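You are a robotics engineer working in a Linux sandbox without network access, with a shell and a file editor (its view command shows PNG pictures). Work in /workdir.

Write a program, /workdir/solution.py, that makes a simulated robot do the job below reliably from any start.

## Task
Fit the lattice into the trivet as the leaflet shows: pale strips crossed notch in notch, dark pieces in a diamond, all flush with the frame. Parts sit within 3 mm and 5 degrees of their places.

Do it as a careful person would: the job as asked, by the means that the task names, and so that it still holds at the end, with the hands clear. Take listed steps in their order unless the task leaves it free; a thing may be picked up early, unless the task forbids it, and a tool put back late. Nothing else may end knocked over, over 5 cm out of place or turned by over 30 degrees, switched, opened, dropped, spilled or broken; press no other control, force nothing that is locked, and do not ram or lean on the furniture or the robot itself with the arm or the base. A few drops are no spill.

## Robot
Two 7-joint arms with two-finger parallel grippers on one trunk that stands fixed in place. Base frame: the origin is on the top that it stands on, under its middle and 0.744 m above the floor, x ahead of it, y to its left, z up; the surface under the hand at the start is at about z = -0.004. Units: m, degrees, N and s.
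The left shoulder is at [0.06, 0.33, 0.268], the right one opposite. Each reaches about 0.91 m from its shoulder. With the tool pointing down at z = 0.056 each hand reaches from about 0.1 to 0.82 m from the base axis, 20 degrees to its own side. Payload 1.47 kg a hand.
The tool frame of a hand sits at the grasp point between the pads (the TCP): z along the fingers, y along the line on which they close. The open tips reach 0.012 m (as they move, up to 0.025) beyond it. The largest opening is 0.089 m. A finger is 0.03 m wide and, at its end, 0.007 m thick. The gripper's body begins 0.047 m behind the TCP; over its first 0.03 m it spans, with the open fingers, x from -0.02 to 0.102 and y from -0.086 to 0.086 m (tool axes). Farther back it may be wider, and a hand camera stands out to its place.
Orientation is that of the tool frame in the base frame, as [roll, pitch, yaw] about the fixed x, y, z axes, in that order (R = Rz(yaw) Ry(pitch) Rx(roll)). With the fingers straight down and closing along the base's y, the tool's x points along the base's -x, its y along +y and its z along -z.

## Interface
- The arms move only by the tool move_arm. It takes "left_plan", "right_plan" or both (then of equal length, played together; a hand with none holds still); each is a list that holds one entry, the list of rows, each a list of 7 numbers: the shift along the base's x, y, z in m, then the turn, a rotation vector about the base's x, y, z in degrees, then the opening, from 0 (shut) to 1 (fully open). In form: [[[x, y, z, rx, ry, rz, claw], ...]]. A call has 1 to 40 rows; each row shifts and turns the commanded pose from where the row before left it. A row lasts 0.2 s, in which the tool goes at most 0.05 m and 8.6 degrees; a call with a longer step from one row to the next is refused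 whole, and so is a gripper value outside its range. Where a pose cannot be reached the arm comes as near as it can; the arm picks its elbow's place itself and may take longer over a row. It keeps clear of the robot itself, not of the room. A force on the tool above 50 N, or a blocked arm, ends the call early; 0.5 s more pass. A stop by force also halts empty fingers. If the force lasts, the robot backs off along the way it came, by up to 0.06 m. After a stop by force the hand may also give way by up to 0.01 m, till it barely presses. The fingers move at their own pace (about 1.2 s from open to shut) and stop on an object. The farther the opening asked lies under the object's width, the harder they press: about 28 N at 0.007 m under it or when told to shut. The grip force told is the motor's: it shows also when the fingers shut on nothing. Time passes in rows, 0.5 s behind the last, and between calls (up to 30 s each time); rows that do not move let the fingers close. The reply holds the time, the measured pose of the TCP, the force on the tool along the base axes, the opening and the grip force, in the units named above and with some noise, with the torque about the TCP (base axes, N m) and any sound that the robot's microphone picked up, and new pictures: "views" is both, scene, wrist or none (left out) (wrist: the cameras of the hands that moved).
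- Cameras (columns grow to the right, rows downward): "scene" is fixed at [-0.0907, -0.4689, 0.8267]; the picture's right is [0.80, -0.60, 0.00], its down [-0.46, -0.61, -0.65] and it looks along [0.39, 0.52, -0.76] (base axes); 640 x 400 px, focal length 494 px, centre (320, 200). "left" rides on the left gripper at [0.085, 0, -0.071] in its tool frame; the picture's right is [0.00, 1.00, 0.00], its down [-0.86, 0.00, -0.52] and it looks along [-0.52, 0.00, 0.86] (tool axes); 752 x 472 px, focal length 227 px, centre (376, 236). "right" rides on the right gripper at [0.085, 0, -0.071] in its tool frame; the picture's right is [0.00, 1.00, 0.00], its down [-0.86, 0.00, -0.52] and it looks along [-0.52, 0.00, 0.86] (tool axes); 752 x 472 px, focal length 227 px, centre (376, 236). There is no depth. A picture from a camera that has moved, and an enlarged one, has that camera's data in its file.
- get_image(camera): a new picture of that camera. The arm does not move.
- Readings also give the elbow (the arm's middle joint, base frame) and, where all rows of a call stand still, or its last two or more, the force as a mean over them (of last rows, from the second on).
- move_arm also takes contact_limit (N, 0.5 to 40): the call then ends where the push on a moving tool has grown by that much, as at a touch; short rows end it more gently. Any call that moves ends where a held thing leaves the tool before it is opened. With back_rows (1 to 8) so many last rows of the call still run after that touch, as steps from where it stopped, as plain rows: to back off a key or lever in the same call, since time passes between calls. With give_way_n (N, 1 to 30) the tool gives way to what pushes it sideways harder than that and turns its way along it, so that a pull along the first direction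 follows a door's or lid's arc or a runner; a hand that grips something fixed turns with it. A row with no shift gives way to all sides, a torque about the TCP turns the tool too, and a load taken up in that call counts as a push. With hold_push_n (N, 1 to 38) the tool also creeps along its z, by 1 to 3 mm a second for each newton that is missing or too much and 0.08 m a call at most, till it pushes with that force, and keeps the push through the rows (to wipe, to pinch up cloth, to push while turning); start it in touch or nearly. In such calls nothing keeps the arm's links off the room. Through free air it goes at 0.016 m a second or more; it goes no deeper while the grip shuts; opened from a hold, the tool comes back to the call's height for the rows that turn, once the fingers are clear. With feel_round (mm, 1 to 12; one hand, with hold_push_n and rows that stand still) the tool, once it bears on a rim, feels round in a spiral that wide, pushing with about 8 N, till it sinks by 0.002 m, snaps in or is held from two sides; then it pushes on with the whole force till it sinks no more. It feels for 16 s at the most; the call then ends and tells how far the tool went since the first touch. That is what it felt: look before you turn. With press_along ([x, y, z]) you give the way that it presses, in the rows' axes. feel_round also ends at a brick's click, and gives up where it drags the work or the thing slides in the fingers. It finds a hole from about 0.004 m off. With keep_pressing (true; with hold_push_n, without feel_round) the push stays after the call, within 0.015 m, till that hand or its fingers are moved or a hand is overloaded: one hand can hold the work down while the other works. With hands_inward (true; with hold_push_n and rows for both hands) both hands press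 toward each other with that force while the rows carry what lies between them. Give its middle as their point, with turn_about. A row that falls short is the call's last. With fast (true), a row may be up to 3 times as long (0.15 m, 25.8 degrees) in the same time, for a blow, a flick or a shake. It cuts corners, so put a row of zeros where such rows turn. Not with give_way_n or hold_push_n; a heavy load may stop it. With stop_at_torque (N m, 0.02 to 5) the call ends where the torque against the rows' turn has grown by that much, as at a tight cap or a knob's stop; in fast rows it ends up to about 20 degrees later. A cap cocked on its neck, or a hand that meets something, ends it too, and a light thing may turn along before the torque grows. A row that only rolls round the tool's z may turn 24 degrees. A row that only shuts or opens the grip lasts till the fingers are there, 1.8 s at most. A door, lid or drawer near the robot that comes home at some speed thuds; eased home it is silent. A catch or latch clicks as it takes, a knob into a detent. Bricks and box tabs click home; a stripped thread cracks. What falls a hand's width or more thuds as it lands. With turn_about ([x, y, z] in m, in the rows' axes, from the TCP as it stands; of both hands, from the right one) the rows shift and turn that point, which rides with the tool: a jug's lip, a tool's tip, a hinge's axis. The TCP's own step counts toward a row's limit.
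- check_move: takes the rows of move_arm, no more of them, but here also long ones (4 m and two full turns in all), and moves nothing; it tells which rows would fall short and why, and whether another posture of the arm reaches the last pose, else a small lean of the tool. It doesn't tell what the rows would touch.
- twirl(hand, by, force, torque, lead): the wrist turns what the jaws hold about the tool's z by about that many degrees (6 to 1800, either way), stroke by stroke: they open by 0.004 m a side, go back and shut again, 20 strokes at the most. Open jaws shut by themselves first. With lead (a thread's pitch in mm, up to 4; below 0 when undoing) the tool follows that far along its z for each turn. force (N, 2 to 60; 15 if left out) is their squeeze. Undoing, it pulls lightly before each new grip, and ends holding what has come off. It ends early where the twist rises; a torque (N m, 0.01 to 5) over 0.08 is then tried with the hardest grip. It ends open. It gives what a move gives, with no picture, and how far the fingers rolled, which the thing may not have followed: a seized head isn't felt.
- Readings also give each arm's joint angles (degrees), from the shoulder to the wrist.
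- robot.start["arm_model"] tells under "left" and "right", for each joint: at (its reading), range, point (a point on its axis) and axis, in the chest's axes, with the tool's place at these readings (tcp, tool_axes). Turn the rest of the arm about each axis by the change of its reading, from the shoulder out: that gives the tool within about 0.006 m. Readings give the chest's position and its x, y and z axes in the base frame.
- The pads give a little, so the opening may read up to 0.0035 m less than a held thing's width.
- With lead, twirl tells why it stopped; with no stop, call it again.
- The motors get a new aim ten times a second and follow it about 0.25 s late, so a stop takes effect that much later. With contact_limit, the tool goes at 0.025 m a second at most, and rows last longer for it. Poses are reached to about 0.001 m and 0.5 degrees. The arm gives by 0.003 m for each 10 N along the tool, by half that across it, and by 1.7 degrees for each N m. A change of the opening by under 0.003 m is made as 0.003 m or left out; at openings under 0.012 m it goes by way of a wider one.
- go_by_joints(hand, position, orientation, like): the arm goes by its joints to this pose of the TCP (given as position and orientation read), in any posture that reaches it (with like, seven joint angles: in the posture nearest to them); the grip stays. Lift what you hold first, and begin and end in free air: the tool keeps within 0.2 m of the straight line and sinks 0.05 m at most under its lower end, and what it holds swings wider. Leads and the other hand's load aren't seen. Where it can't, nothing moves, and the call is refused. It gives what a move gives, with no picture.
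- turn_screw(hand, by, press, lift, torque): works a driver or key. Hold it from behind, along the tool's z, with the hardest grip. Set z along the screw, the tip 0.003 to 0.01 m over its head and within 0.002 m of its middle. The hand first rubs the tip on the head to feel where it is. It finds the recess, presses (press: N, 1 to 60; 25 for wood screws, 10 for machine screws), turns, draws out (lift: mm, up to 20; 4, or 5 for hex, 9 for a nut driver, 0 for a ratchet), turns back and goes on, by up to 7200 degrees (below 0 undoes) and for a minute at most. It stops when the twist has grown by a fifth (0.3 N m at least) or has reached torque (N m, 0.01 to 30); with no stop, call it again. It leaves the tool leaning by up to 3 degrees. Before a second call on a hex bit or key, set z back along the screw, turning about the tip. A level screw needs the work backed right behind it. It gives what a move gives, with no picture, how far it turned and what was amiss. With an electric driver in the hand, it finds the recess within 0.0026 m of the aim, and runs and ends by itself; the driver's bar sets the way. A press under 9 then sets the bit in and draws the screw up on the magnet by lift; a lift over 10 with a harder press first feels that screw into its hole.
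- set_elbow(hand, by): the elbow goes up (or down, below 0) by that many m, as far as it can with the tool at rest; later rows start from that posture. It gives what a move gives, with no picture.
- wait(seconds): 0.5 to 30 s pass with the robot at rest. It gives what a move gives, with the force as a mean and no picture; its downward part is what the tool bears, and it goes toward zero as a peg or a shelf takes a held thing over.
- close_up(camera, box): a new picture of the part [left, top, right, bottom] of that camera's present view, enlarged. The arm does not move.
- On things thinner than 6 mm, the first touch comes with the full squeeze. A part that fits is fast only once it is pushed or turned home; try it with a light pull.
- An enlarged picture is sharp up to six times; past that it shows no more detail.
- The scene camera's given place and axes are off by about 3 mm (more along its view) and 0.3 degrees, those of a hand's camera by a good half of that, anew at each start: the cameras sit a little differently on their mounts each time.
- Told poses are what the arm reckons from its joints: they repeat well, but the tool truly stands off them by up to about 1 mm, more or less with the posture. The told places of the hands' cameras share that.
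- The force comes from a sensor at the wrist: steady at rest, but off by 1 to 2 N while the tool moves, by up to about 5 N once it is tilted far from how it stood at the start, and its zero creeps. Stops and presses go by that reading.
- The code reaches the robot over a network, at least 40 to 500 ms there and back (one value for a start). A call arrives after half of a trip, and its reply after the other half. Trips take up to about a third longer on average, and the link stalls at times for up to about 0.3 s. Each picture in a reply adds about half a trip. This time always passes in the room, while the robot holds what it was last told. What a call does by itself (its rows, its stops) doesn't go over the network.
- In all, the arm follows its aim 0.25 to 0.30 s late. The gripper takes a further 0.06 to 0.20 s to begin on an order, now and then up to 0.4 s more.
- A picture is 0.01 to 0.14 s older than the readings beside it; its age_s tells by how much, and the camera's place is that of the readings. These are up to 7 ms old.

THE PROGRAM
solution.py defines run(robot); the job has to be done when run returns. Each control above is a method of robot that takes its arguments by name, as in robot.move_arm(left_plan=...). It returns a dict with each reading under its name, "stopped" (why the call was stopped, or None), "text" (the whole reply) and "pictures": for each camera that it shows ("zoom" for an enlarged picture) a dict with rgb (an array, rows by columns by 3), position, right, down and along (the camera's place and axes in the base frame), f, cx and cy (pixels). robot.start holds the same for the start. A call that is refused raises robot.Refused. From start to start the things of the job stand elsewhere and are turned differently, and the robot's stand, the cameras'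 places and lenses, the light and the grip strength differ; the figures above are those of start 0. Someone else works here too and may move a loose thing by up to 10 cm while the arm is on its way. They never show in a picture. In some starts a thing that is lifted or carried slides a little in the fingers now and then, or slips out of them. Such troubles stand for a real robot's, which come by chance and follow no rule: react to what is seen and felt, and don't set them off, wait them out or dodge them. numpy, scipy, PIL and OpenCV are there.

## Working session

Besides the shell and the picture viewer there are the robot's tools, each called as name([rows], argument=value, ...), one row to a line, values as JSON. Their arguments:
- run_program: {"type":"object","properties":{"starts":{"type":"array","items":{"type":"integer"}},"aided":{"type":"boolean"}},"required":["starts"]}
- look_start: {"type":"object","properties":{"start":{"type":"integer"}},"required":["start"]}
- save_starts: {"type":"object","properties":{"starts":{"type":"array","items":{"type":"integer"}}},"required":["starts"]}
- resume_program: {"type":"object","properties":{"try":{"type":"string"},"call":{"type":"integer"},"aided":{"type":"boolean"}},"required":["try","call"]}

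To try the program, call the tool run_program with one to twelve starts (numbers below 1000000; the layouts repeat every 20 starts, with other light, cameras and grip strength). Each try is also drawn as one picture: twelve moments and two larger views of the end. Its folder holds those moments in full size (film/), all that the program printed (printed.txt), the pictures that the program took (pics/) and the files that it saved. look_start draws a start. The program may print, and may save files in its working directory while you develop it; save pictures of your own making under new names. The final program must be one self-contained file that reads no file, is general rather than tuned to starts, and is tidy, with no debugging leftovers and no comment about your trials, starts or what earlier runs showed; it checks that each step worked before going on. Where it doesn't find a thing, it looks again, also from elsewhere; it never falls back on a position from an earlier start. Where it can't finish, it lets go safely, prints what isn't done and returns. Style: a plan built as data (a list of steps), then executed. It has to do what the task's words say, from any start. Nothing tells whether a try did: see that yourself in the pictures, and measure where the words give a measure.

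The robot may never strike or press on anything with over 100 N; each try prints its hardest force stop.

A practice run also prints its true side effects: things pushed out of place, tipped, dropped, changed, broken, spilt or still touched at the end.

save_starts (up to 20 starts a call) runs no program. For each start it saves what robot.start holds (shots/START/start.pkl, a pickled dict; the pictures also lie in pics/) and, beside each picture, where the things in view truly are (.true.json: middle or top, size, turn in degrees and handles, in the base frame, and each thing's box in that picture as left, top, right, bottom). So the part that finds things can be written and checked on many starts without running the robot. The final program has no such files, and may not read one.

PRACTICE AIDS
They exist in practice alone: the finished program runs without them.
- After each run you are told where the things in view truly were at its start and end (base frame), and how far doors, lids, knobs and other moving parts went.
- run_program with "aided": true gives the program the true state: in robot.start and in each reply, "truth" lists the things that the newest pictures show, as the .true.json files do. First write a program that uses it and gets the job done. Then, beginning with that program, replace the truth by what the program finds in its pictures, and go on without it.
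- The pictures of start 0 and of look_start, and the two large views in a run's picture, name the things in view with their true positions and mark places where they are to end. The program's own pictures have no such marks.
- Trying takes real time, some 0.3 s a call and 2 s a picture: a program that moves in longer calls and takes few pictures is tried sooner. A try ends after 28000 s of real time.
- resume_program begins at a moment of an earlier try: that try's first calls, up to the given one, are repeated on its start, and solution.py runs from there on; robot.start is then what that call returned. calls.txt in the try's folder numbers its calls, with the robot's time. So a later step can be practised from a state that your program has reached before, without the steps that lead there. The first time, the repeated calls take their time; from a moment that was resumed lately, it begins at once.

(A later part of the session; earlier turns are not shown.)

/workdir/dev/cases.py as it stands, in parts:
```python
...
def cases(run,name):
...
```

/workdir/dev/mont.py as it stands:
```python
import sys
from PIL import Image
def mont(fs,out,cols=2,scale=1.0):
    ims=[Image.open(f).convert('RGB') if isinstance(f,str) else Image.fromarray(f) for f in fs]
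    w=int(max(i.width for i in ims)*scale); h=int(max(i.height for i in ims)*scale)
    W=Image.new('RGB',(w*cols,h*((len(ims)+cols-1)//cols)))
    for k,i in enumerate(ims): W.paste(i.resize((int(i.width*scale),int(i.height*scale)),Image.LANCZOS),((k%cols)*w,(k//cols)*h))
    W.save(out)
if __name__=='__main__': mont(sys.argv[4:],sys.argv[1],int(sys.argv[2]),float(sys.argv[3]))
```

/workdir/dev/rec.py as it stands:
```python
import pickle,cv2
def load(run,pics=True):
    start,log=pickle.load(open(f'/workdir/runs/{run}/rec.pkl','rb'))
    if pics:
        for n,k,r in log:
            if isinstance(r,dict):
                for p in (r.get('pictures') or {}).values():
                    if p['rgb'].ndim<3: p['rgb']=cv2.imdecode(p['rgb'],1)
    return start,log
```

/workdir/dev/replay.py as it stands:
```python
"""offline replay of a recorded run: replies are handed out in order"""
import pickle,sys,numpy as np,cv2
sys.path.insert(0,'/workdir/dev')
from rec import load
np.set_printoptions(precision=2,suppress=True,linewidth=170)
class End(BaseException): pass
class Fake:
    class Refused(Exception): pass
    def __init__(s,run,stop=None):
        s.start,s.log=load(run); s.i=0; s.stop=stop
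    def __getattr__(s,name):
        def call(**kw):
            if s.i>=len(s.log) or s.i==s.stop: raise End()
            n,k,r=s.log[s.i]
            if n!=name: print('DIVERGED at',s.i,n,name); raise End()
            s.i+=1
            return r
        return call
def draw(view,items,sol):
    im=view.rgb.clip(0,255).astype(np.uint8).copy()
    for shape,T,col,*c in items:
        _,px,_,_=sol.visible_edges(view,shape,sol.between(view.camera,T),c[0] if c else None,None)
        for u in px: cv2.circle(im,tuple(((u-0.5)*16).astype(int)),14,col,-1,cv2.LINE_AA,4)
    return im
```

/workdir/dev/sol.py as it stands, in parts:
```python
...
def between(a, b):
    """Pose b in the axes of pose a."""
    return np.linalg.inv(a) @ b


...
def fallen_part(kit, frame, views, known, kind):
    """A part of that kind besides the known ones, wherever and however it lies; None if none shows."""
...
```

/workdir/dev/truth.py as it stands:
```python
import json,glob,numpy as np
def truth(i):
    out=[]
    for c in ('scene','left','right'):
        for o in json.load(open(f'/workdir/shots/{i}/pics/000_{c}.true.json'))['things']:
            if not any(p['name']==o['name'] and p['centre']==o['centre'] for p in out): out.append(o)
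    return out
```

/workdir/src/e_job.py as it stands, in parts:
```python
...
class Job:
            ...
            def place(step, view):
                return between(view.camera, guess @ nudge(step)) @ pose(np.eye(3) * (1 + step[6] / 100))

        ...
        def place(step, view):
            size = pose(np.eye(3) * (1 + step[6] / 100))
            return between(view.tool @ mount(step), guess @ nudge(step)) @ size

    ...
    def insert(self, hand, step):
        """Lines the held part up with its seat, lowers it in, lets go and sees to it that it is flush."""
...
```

View /tmp/m.png

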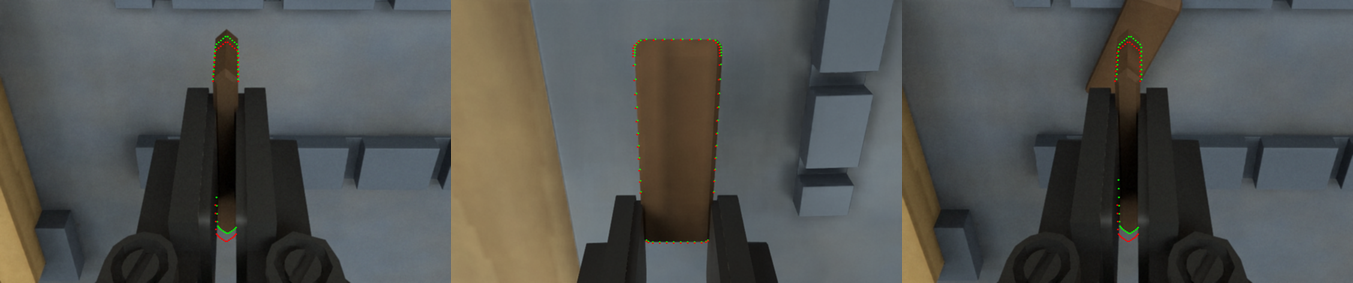

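```bash
cd /workdir && python3 - <<'E'
import sys; sys.path.insert(0,'/workdir/dev')
from rec import load
import numpy as np
for run in ('030_start45','030_start40','030_start44','023_start39','023_start28'):
    s,log=load(run,False); print(run, s['left_joint angles'],s['right_joint angles'])
    for side,sg in (('left',1),('right',-1)):
        last=None
        for c,(n,k,r) in enumerate(log,1):
            if n=='move_arm' and side+'_plan' in k and np.linalg.norm(np.array(r[side+'_position'])-[0.33,sg*0.42,0.28])<0.005:
                q=np.array(r[side+'_joint angles'])
                if last is None or np.abs(q-last).max()>25: print('  ',side,c,q.round().astype(int),np.round(r[side+'_elbow'],2)); last=q
    if run=='030_start45':
        m=s['arm_model']['right']; print(m['range']); print(np.round(m['point'],3).tolist())
E
```

```text
030_start45 [74.0, -24.4, -46.3, 129.8, -18.7, 68.7, -142.6] [66.4, -19.5, -39.4, 128.3, -13.5, 67.7, -146.0]
   left 3 [ 29 -49 -34 140 -25  84 -82] [-0.1   0.45  0.49]
   left 598 [  4 -40 -17 141 -11  78 -97] [-0.09  0.35  0.52]
   right 4 [ 25 -48 -31 141 -23  82 -84] [-0.1  -0.43  0.5 ]
   right 18 [ 53 -65 -44 138 -40  97 -64] [-0.06 -0.55  0.42]
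   right 366 [  9 -42 -21 142 -14  79 -94] [-0.09 -0.37  0.52]
   right 577 [-116   75  135  137  -45  106  -56] [-0.03 -0.59  0.38]
[[-175.0, 175.0], [-116.0, 118.0], [-175.0, 175.0], [-3.0, 181.0], [-175.0, 175.0], [-95.0, 178.0], [-175.0, 175.0]]
[[0.06, -0.33, 0.0], [0.06, -0.33, 0.0], [0.021, -0.42, 0.276], [0.067, -0.398, 0.29], [0.364, -0.221, 0.229], [0.364, -0.221, 0.229], [0.427, -0.179, 0.132]]
030_start40 [30.5, -4.0, 0.3, 112.6, 0.1, 71.4, -149.3] [61.4, -30.1, -24.1, 124.8, -11.9, 83.3, -138.3]
   left 3 [  0 -40 -14 142  -9  78 -99] [-0.09  0.34  0.53]
   right 4 [ 23 -46 -30 141 -21  82 -86] [-0.1  -0.42  0.5 ]
   right 603 [ 62 -73 -45 137 -44 104 -58] [-0.03 -0.59  0.39]
030_start44 [70.7, -30.1, -41.0, 123.7, -19.6, 80.5, -142.8] [58.9, -26.1, -21.9, 125.0, -9.5, 79.5, -139.1]
   left 3 [ 29 -49 -34 140 -25  84 -82] [-0.09  0.45  0.49]
   left 537 [ -16  -39   -2  142   -2   77 -107] [-0.08  0.29  0.53]
   left 565 [-123   68  135  138  -42  100  -62] [-0.05  0.57  0.41]
   right 4 [ 20 -46 -28 141 -20  81 -87] [-0.1  -0.41  0.51]
   right 18 [ 46 -60 -42 139 -35  92 -70] [-0.08 -0.52  0.45]
   right 227 [ 20 -46 -28 141 -20  81 -87] [-0.1  -0.41  0.51]
   right 942 [  -5  -40  -11  142   -7   78 -101] [-0.09 -0.33  0.53]
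023_start39 [34.0, -8.2, 6.6, 112.5, 1.0, 75.7, -139.7] [-76.7, -17.2, 47.1, 109.3, 12.6, 82.8, 147.4]
   left 1 [  0 -40 -14 142  -9  78 -99] [-0.09  0.34  0.52]
   right 2 [ -16  -39   -2  142   -1   76 -107] [-0.08 -0.29  0.53]
023_start28 [35.2, -10.7, 4.0, 112.9, 0.8, 77.8, -141.1] [-58.5, -29.2, 40.5, 129.8, 19.3, 74.0, 152.7]
   left 1 [  1 -40 -15 142 -10  78 -98] [-0.09  0.35  0.52]
   right 2 [  0 -40 -14 142  -9  78 -99] [-0.09 -0.34  0.52]
```

```bash
cd /workdir && awk -F'[][]' '$2>=290 && $2<=425' runs/030_start41/out.txt | grep -v survey | cut -c1-130; echo; for f in runs/02[35]*/out.txt runs/030*/out.txt; do awk '/=====/{k=$0~/piece/} k&&/lowered/{print}' $f; done | cut -d' ' -f2- | tr '\n' ';' | cut -c1-1800; echo; grep -h pressed runs/02[35]*/out.txt runs/030*/out.txt | cut -d' ' -f3- | sort | uniq -c | sort -k2 | tr '\n' ' '
```

```text
[296] sight [ 0.3 -0.4  0.6 -0.4  0.  -0.3] 1.01 cost 21.1
[299] grip 0.0189 [ 0.  -0.7 -0.1]
[301] held [ 0.51 -0.37 -0.02  0.    0.01  0.09] 0.99 0.6 116
[309] grip 0.0056 [ 0.6 -0.6 -0.2]
[314] held [-1.63  0.08 -1.25 -0.   -0.    0.91] 0.95 0.49 80
[318] level -0.4
[321] frame [-0.35 -0.49  0.11 -0.04  0.05  0.03] 0.79
[325] lowered True [-0.6 -1.3  3.1] 0.7
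[327] proud 12.3
[336] pressed [13.  17.6  8.1]
[346] pressed [12.9 17.6  7.5]
[356] pressed [13.  17.7  7. ]
[356] TROUBLE the part is not flush in its seat
[361] frame [ 0.29 -0.38  0.17 -0.12  0.02  0.01] 0.78
[395] fallen strip [np.float64(1.25), np.float64(0.0), np.float64(0.0), np.float64(0.0)]
[395] NOTE fallen strip [-2. 46.  4.] [-180.   -4.  180.] 1.29
[405] pressed [13.3 17.8  8.3]
[414] pressed [13.2 18.   7.5]
[424] pressed [-0.1 -0.1 -0.2]
[424] ===== left piece 1

lowered True [-0.2  0.1  0. ] -0.9;lowered False [-0.1  0.5  1.2] 10.4;lowered False [-1.2 -0.1  1.6] 9.8;lowered False [-0.4  0.2  1.3] 9.9;lowered False [-1.  -0.3  1.7] 9.6;lowered False [-0.8 -0.6  1.4] 9.8;lowered False [-1.1  0.   1.7] 10.1;lowered False [-0.7 -0.5  0.9] 10.1;lowered False [-0.6 -0.7  1.2] 9.5;lowered False [-0.6 -0.6  1.4] 9.3;lowered False [-0.6 -0.3  1.2] 9.2;lowered False [-0.5 -0.7  1.2] 9.1;lowered False [-0.9 -0.9  1.4] 9.4;lowered False [-1.1 -1.   1.2] 9.5;lowered False [-0.9 -0.2  1.5] 9.2;lowered False [-0.9 -1.   0.9] 9.7;lowered False [-0.9 -0.6  1.5] 9.1;lowered True [0.6 0.  0.4] -0.8;lowered True [0.1 0.7 0.6] -0.9;lowered True [0.4 0.  0. ] -0.3;lowered True [-0.9  0.8  0.7] -0.5;lowered True [-2.8  1.1  2.1] 0.3;lowered True [ 0.2  2.3 -1. ] -0.6;lowered False [0.2 0.9 0.3] 7.4;lowered True [-4.  -3.1 15.3] 7.0;lowered True [-2.5 -0.8  9.6] 4.9;lowered True [-1.9 -0.9  8.8] 3.8;lowered True [-0.1  0.  -0.4] -0.7;lowered True [-0.4 -0.4  0.1] -0.2;lowered True [-0.7  0.5 -0.6] -0.4;lowered True [-1.2  0.1  0.1] -0.5;lowered True [ 1.8 -3.2  2.4] -0.1;lowered True [ 0.1 -0.9  0.4] -0.5;lowered True [-0.5  0.   0.6] -0.7;lowered True [ 3.5 -1.1  0.9] 0.6;lowered True [-4.7  0.8  8.3] 1.4;lowered True [-1.2  0.   0.1] -0.3;lowered True [ 0.1  0.6 -0.1] -1.0;lowered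 True [0.3 0.  1.1] -0.4;lowered True [-0.1 -3.2  2.7] -0.2;

      1 [-0.1 -0.1 -0.2]      13 [-0.1]       1 [-0.2 -0.2 -0.1]       1 [-0.2 -0.3 -0.2]      19 [-0.2]       1 [-0.3 -0.2 -0.2]      16 [-0.3]      16 [-0.4]      11 [-0.5]       4 [-0.6]       2 [-0.7]       2 [-0.8]       1 [-0.9]       6 [-0.]       1 [0.  0.2 0.3]      20 [0.1]       1 [0.2 0.3 0.3]      13 [0.2]      11 [0.3]       6 [0.4]       2 [0.5]       1 [0.7]      10 [0.]       1 [12.9 17.6  7.5]       1 [13.  17.6  8.1]       1 [13.  17.7  7. ]       1 [13.2 18.   7.5]       1 [13.3 17.8  8.3]       1 [13.8]       1 [14.4] 
```

```bash
cd /workdir && cat > dev/t_seated.py <<'E'
import sys; sys.path.insert(0,'/workdir/dev')
from cases import *
from multiprocessing import Pool
cv2.setNumThreads(1); sol.print=lambda *a:None
def f(run):
    C=list(cases(run,'fallen_part')); out=run
    call,(kit,frame,views,known,kind)=C[-1]
    p=sol.fallen_part(kit,frame,views,known,kind); known=known+([p] if p else [])
    seated=[k for k in known if abs(k.place[2,3]+kit.half_height)<1e-6]
    for k in seated[3:]:
        q=sol.fallen_part(kit,frame,views,[o for o in known if o is not k],k.kind)
        if q is None: out+=' | none'; continue
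        off=sol.between(k.place,q.place)
        out+=' | %s %.1f (%.0f,%.0f,%.0f) y%.0f r%.0f'%(k.kind[0],q.support,*off[:3,3]*1e3,np.degrees(np.arcsin(off[1,0])),np.degrees(np.arccos(abs(off[2,2]))))
    return out
for o in Pool(2).map(f,sys.argv[1:]): print(o)
E
OMP_NUM_THREADS=1 python3 dev/t_seated.py 030_start40 030_start42 030_start43 030_start44 025_start26 025_start34
```

```text
030_start40 | s 1.0 (-1,1,-2) y0 r0 | s 1.0 (-1,1,-2) y-0 r0 | s 1.0 (-1,1,0) y-0 r0 | p 1.0 (1,-1,3) y1 r3 | p 1.0 (1,-2,3) y0 r1 | p 1.0 (-3,0,4) y-1 r11 | p 1.0 (0,-0,3) y0 r10 | p 1.2 (-1,-1,3) y0 r5 | p 0.8 (-2,-0,1) y0 r0 | p 1.0 (3,-0,4) y-0 r2
030_start42 | s 1.0 (-0,1,-1) y-0 r0 | s 1.1 (0,1,-0) y0 r0 | s 1.1 (0,0,-0) y-0 r0 | p 1.0 (0,-0,2) y0 r2 | p 1.0 (2,0,1) y-0 r3 | p 1.0 (0,-1,3) y0 r1 | p 0.9 (0,-0,3) y1 r1 | p 1.2 (-0,0,2) y-0 r0
030_start43 | s 1.0 (-2,2,1) y0 r9 | s 1.1 (1,0,-0) y-0 r0 | s 1.1 (1,-0,0) y-0 r0 | p 1.1 (-0,-0,2) y1 r1 | p 1.1 (0,0,1) y0 r1 | p 1.0 (0,-1,3) y0 r1
030_start44 | s 1.1 (1,2,-3) y-0 r10 | s 1.2 (1,1,-1) y-0 r0 | s 1.1 (1,0,-1) y-0 r0 | p 1.1 (1,0,4) y0 r0 | p 1.1 (2,2,2) y1 r6 | p 1.0 (1,-1,4) y-1 r1 | p 1.0 (1,-0,3) y1 r10 | p 1.1 (0,-1,3) y-0 r1 | p 1.0 (0,-1,2) y-0 r1
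025_start26 | s 1.1 (-1,0,-1) y-0 r1 | s 1.1 (11,1,-6) y-0 r19 | s 1.0 (12,0,-3) y-0 r0 | p 1.0 (-1,0,0) y0 r6 | p 0.9 (1,0,1) y1 r2 | p 0.9 (-0,-0,3) y-1 r2 | p 0.9 (2,1,0) y1 r11 | p 1.2 (-0,0,2) y1 r1
025_start34 | s 1.1 (1,1,-1) y-0 r10 | s 1.2 (1,-0,-1) y0 r0 | s 1.1 (0,-2,-0) y0 r10 | p 1.1 (-1,0,3) y-0 r1 | p 1.0 (-0,1,1) y1 r1 | p 1.0 (0,1,3) y0 r1 | p 1.0 (0,-0,3) y0 r1 | p 1.2 (0,1,2) y-0 r0 | p 1.0 (-3,0,6) y2 r14
```

```bash
cd /workdir && wc -l src/* && cat src/a_head.py src/b_geometry.py
```

```text
   57 src/a_head.py
  231 src/b_geometry.py
  195 src/c_vision.py
  200 src/c_world.py
  126 src/c_xstray.py
  165 src/d_hand.py
  577 src/e_job.py
   61 src/zdev.py
 1612 total
"""Fits the lattice into the trivet.

Each hand first calibrates its camera on the frame. A part is then found by fitting its
model to pictures, gripped, measured in the fingers, lined up with the frame as the same
camera sees it, and lowered under a force limit. The parts go in in the leaflet's order.
"""

import contextlib
import functools
import itertools
import math
from collections import Counter
from dataclasses import dataclass

import cv2
import numpy as np
from scipy.ndimage import gaussian_filter
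from scipy.spatial import ConvexHull, KDTree
from scipy.spatial.transform import Rotation

MM = 0.001

# The kit's proportions in mm. Its actual size is measured on the frame.
PITCH = 48.0
THICK = 6.0
HEIGHT = 19.3
STRIP_LENGTH = 195.2
PIECE_LENGTH = 59.0
NOTCH = 6.7
SLOT = (4.75, 6.4)
FRAME_OUTER = 110.35
FRAME_INNER = 93.15
FRAME_HEIGHT = 24.0
BLOCK_HEIGHT = 11.0
BOARD_HALF = (163.0, 421.0)
RAILS = (((63, 80), (152, 347)), ((-80, -63), (152, 347)), ((38, 66), (-320, -165)), ((-57, -29), (-320, -165)))
RAIL_HEIGHT = 9.0

# The gripper, in m and tool axes.
MAX_OPENING = 0.089
TIP = 0.0246
FINGER_HALF_WIDTH = 0.015
FINGER_THICK = 0.0066
KNUCKLE_THICK = 0.015
KNUCKLE_ABOVE_TIP = 0.008
CAMERA_AXES = np.array([[0, -0.8558, -0.5173], [1, 0, 0], [0, -0.5173, 0.8558]])
SHOULDER = (0.06, 0.33)
INNER_REACH = 0.205
WRIST_TO_TIP = 0.27

UP = np.array([0.0, 0.0, 1.0])
DOWNWARD = np.diag([-1.0, 1.0, -1.0])


class Failed(Exception):
    """A step did not work out."""


# ---------------------------------------------------------------- poses and shapes

def turn(vector):
    """The rotation matrix of a rotation vector in degrees."""
    return Rotation.from_rotvec(vector, degrees=True).as_matrix()


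def turn_of(matrix):
    return Rotation.from_matrix(matrix).as_rotvec(degrees=True)


def pose(axes=np.eye(3), origin=(0, 0, 0)):
    result = np.eye(4)
    result[:3, :3] = axes
    result[:3, 3] = origin
    return result


def shift(x=0.0, y=0.0, z=0.0):
    return pose(origin=(x, y, z))


def spin(x=0.0, y=0.0, z=0.0):
    return pose(turn([x, y, z]))


def nudge(step):
    """The pose of three shifts in mm and three turns in degrees."""
    return pose(turn(step[3:6]), np.asarray(step[:3]) * MM)


def step_of(transform):
    return np.concatenate([transform[:3, 3] / MM, turn_of(transform[:3, :3])])


def carry(transform, points):
    return np.asarray(points) @ transform[:3, :3].T + transform[:3, 3]


def between(a, b):
    """Pose b in the axes of pose a."""
    return np.linalg.inv(a) @ b


def heading(transform):
    return math.degrees(math.atan2(transform[1, 0], transform[0, 0]))


def levelled(transform):
    """The pose with only its heading kept of its turn."""
    return shift(*transform[:3, 3]) @ spin(z=heading(transform))


def lean_and_yaw(axes):
    """Splits a tool's turn from pointing down into a yaw and then a lean."""
    back = -axes[:, 2]
    axis = np.cross(UP, back)
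    size = np.linalg.norm(axis)
    lean = axis * math.degrees(math.atan2(size, back[2])) / max(size, 1e-9)
    return lean, heading(turn(-lean) @ axes @ DOWNWARD)


def pointing_down(origin, yaw):
    return pose(turn(UP * yaw) @ DOWNWARD, origin)


def about(point, vector):
    """A turn by a rotation vector about a point."""
    return shift(*point) @ spin(*vector) @ shift(*-np.asarray(point))


def in_jaws(held):
    """A part's pose in the tool's axes once the jaws have squared and centred it."""
    across = held[:3, np.abs(held[1, :3]).argmax()]
    across = across * np.sign(across[1])
    squared = about((0, 0, TIP - 0.004), np.degrees(np.cross(across, [0, 1, 0]))) @ held
    return shift(y=-squared[1, 3]) @ squared


def box(xs, ys, zs):
    return np.array(list(itertools.product(xs, ys, zs)), float)


def edge_samples(a, b):
    """Points along an edge, more densely on a short one."""
    count = math.ceil(2 * math.sqrt(np.linalg.norm(b - a) / MM))
    return a + np.outer((np.arange(count) + 0.5) / count, b - a)


def planes_of(lump):
    return np.unique(ConvexHull(lump).equations.round(7), axis=0)


class Solid:
    """A union of convex lumps, with points on its edges and the faces that meet there."""

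    def __init__(self, lumps):
        self.lumps = lumps
        hulls = [ConvexHull(lump) for lump in lumps]
        self.planes = [planes_of(lump) for lump in lumps]
        rows = []
        for index, hull in enumerate(hulls):
            for face, neighbours in enumerate(hull.neighbors):
                for other in neighbours[neighbours > face]:
                    normals = hull.equations[[face, other], :3]
                    if normals[0] @ normals[1] > 0.999:
                        continue
                    a, b = hull.points[np.intersect1d(hull.simplices[face], hull.simplices[other])]
                    along = (b - a) / np.linalg.norm(b - a)
                    rows += [(p, along, *normals) for p in edge_samples(a, b) if not self.holds(p, index)]
        self.points, self.along, self.face_a, self.face_b = np.array(rows).transpose(1, 0, 2)

    def holds(self, point, but):
        return any((planes[:, :3] @ point + planes[:, 3]).max() < 1e-5
                   for index, planes in enumerate(self.planes) if index != but)

    def hides(self, points, eye):
        """Which of the points lie behind the solid, seen from the eye."""
        hidden = np.zeros(len(points), bool)
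        for planes in self.planes:
            start = points @ planes[:, :3].T + planes[:, 3] + 0.1 * MM
            rate = (eye - points) @ planes[:, :3].T
            cut = -start / np.where(np.abs(rate) < 1e-12, 1e-12, rate)
            enters = np.where(rate < 0, cut, 0).max(1)
            leaves = np.where(rate >= 0, cut, 1).min(1)
            hidden |= enters < leaves
        return hidden

    def edges(self, eye, outline_only):
        """The visible edge points, the edges' directions, and the way out of the solid."""
        sight = eye - self.points
        front_a = (sight * self.face_a).sum(1) > 0
        front_b = (sight * self.face_b).sum(1) > 0
        keep = front_a ^ front_b if outline_only else front_a | front_b
        points, along, sight = self.points[keep], self.along[keep], sight[keep]
        outward = np.cross(along, sight)
        outward *= np.sign((outward * (self.face_a + self.face_b)[keep]).sum(1, keepdims=True))
        outward /= np.linalg.norm(outward, axis=1, keepdims=True) + 1e-12
        keep = ~self.hides(points + outward * 0.3 * MM - sight if outline_only else points, eye)
        return points[keep], along[keep], outward[keep]


class Rim:
    """The outline of the frame's top face, with its slots."""

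    def __init__(self, unit):
        depth, width = SLOT
        path = [(FRAME_INNER, FRAME_INNER)]
        for middle in (PITCH, 0, -PITCH):
            path += [(FRAME_INNER, middle + width / 2), (FRAME_INNER + depth, middle + width / 2),
                     (FRAME_INNER + depth, middle - width / 2), (FRAME_INNER, middle - width / 2)]
        path.append((FRAME_INNER, -FRAME_INNER))
        sides = [((FRAME_OUTER, -FRAME_OUTER), (FRAME_OUTER, FRAME_OUTER)), *zip(path, path[1:])]
        rows = []
        for quarter, side in itertools.product(range(4), sides):
            a, b = (turn(UP * 90 * quarter) @ [*end, 0] * unit for end in side)
            along = (b - a) / np.linalg.norm(b - a)
            rows += [(p, along, np.cross(along, UP)) for p in edge_samples(a, b)]
        self.samples = tuple(np.array(rows).transpose(1, 0, 2))

    def edges(self, eye, outline_only):
        return self.samples


def chamfered_bar(x0, x1, z0, z1, end=1.0, side=0.6, rise=1.0):
    half = THICK / 2
    return np.vstack([box((x0, x1), (-half, half), (z0 + rise, z1 - rise)),
                      box((x0 + end, x1 - end), (side - half, half - side), (z0, z1))])


def strip_solid(unit):
    """A strip along x with its notches toward +z."""
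    cuts = [middle + sign * NOTCH / 2 for middle in (-PITCH, 0, PITCH) for sign in (-1, 1)]
    ends = [-STRIP_LENGTH / 2, *cuts, STRIP_LENGTH / 2]
    teeth = [chamfered_bar(a, b, -HEIGHT / 2, HEIGHT / 2) for a, b in zip(ends[::2], ends[1::2])]
    bridges = [chamfered_bar(a - 2, b + 2, -HEIGHT / 2, 0) for a, b in zip(cuts[::2], cuts[1::2])]
    return Solid([lump * unit for lump in teeth + bridges])


def piece_solid(unit, inset=1.0, rise=1.6):
    """A pointed piece along x, standing on edge."""
    corners = []
    for less, z in ((0, HEIGHT / 2 - rise), (inset, HEIGHT / 2)):
        tip, half = PIECE_LENGTH / 2 - less * math.sqrt(2), THICK / 2 - less
        corners += [box((-tip, tip), (0,), (-z, z)), box((half - tip, tip - half), (-half, half), (-z, z))]
    return Solid([np.vstack(corners) * unit])


def frame_points(unit):
    """Points on top of the frame's walls, of the blocks that hold its corners and of the racks' rails."""
    wall = box(np.linspace(FRAME_INNER, FRAME_OUTER, 5), np.linspace(-FRAME_OUTER, FRAME_OUTER, 60), (0,))
    corner = np.linspace(FRAME_OUTER - 32, FRAME_OUTER + 18, 12)
    block = box(corner, corner, (BLOCK_HEIGHT - FRAME_HEIGHT,))
    side = np.vstack([wall, block[block.max(1) > FRAME_OUTER]])
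    rails = [box(np.linspace(*xs, 6), np.linspace(*ys, 40), (RAIL_HEIGHT - FRAME_HEIGHT,)) for xs, ys in RAILS]
    return np.vstack([side @ turn(UP * 90 * quarter) for quarter in range(4)] + rails) * unit


def gripper_lumps(opening):
    """Rough convex lumps of the gripper in tool axes."""
    half, xs = opening / 2, (-FINGER_HALF_WIDTH, FINGER_HALF_WIDTH)
    lumps = [box((-0.02, 0.021), (-0.086, 0.086), (-0.06, -0.046))]
    for side in (-1, 1):
        lumps += [box(xs, (side * half, side * (half + FINGER_THICK)), (-0.02, TIP)),
                  box(xs, (side * half, side * (half + KNUCKLE_THICK)), (-0.02, TIP - KNUCKLE_ABOVE_TIP)),
                  np.vstack([box(xs, (side * half, side * (half + 0.021)), (-0.008,)),
                             box(xs, (side * half, side * 0.065), (-0.047,))])]
    return lumps


def tip_retreat(opening):
    """How much less far than TIP the fingers reach at an opening."""
    return 2.2 * max(opening - 0.014, 0) ** 2


def fingertips(opening):
    across = (opening + FINGER_THICK) / 2
    return box(np.linspace(-FINGER_HALF_WIDTH, FINGER_HALF_WIDTH, 5), (-across, across), (TIP - tip_retreat(opening),))


@functools.cache
def gripper_planes(opening):
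    return [planes_of(lump) for lump in gripper_lumps(opening)]


def clearance(tool, opening, points):
    """About how far the nearest of the points stays from the gripper."""
    local = carry(np.linalg.inv(tool), points)
    local = local[np.abs(local).max(1) < 0.1]
    return min((local @ planes[:, :3].T + planes[:, 3]).max(1).min(initial=1.0) for planes in gripper_planes(opening))
```

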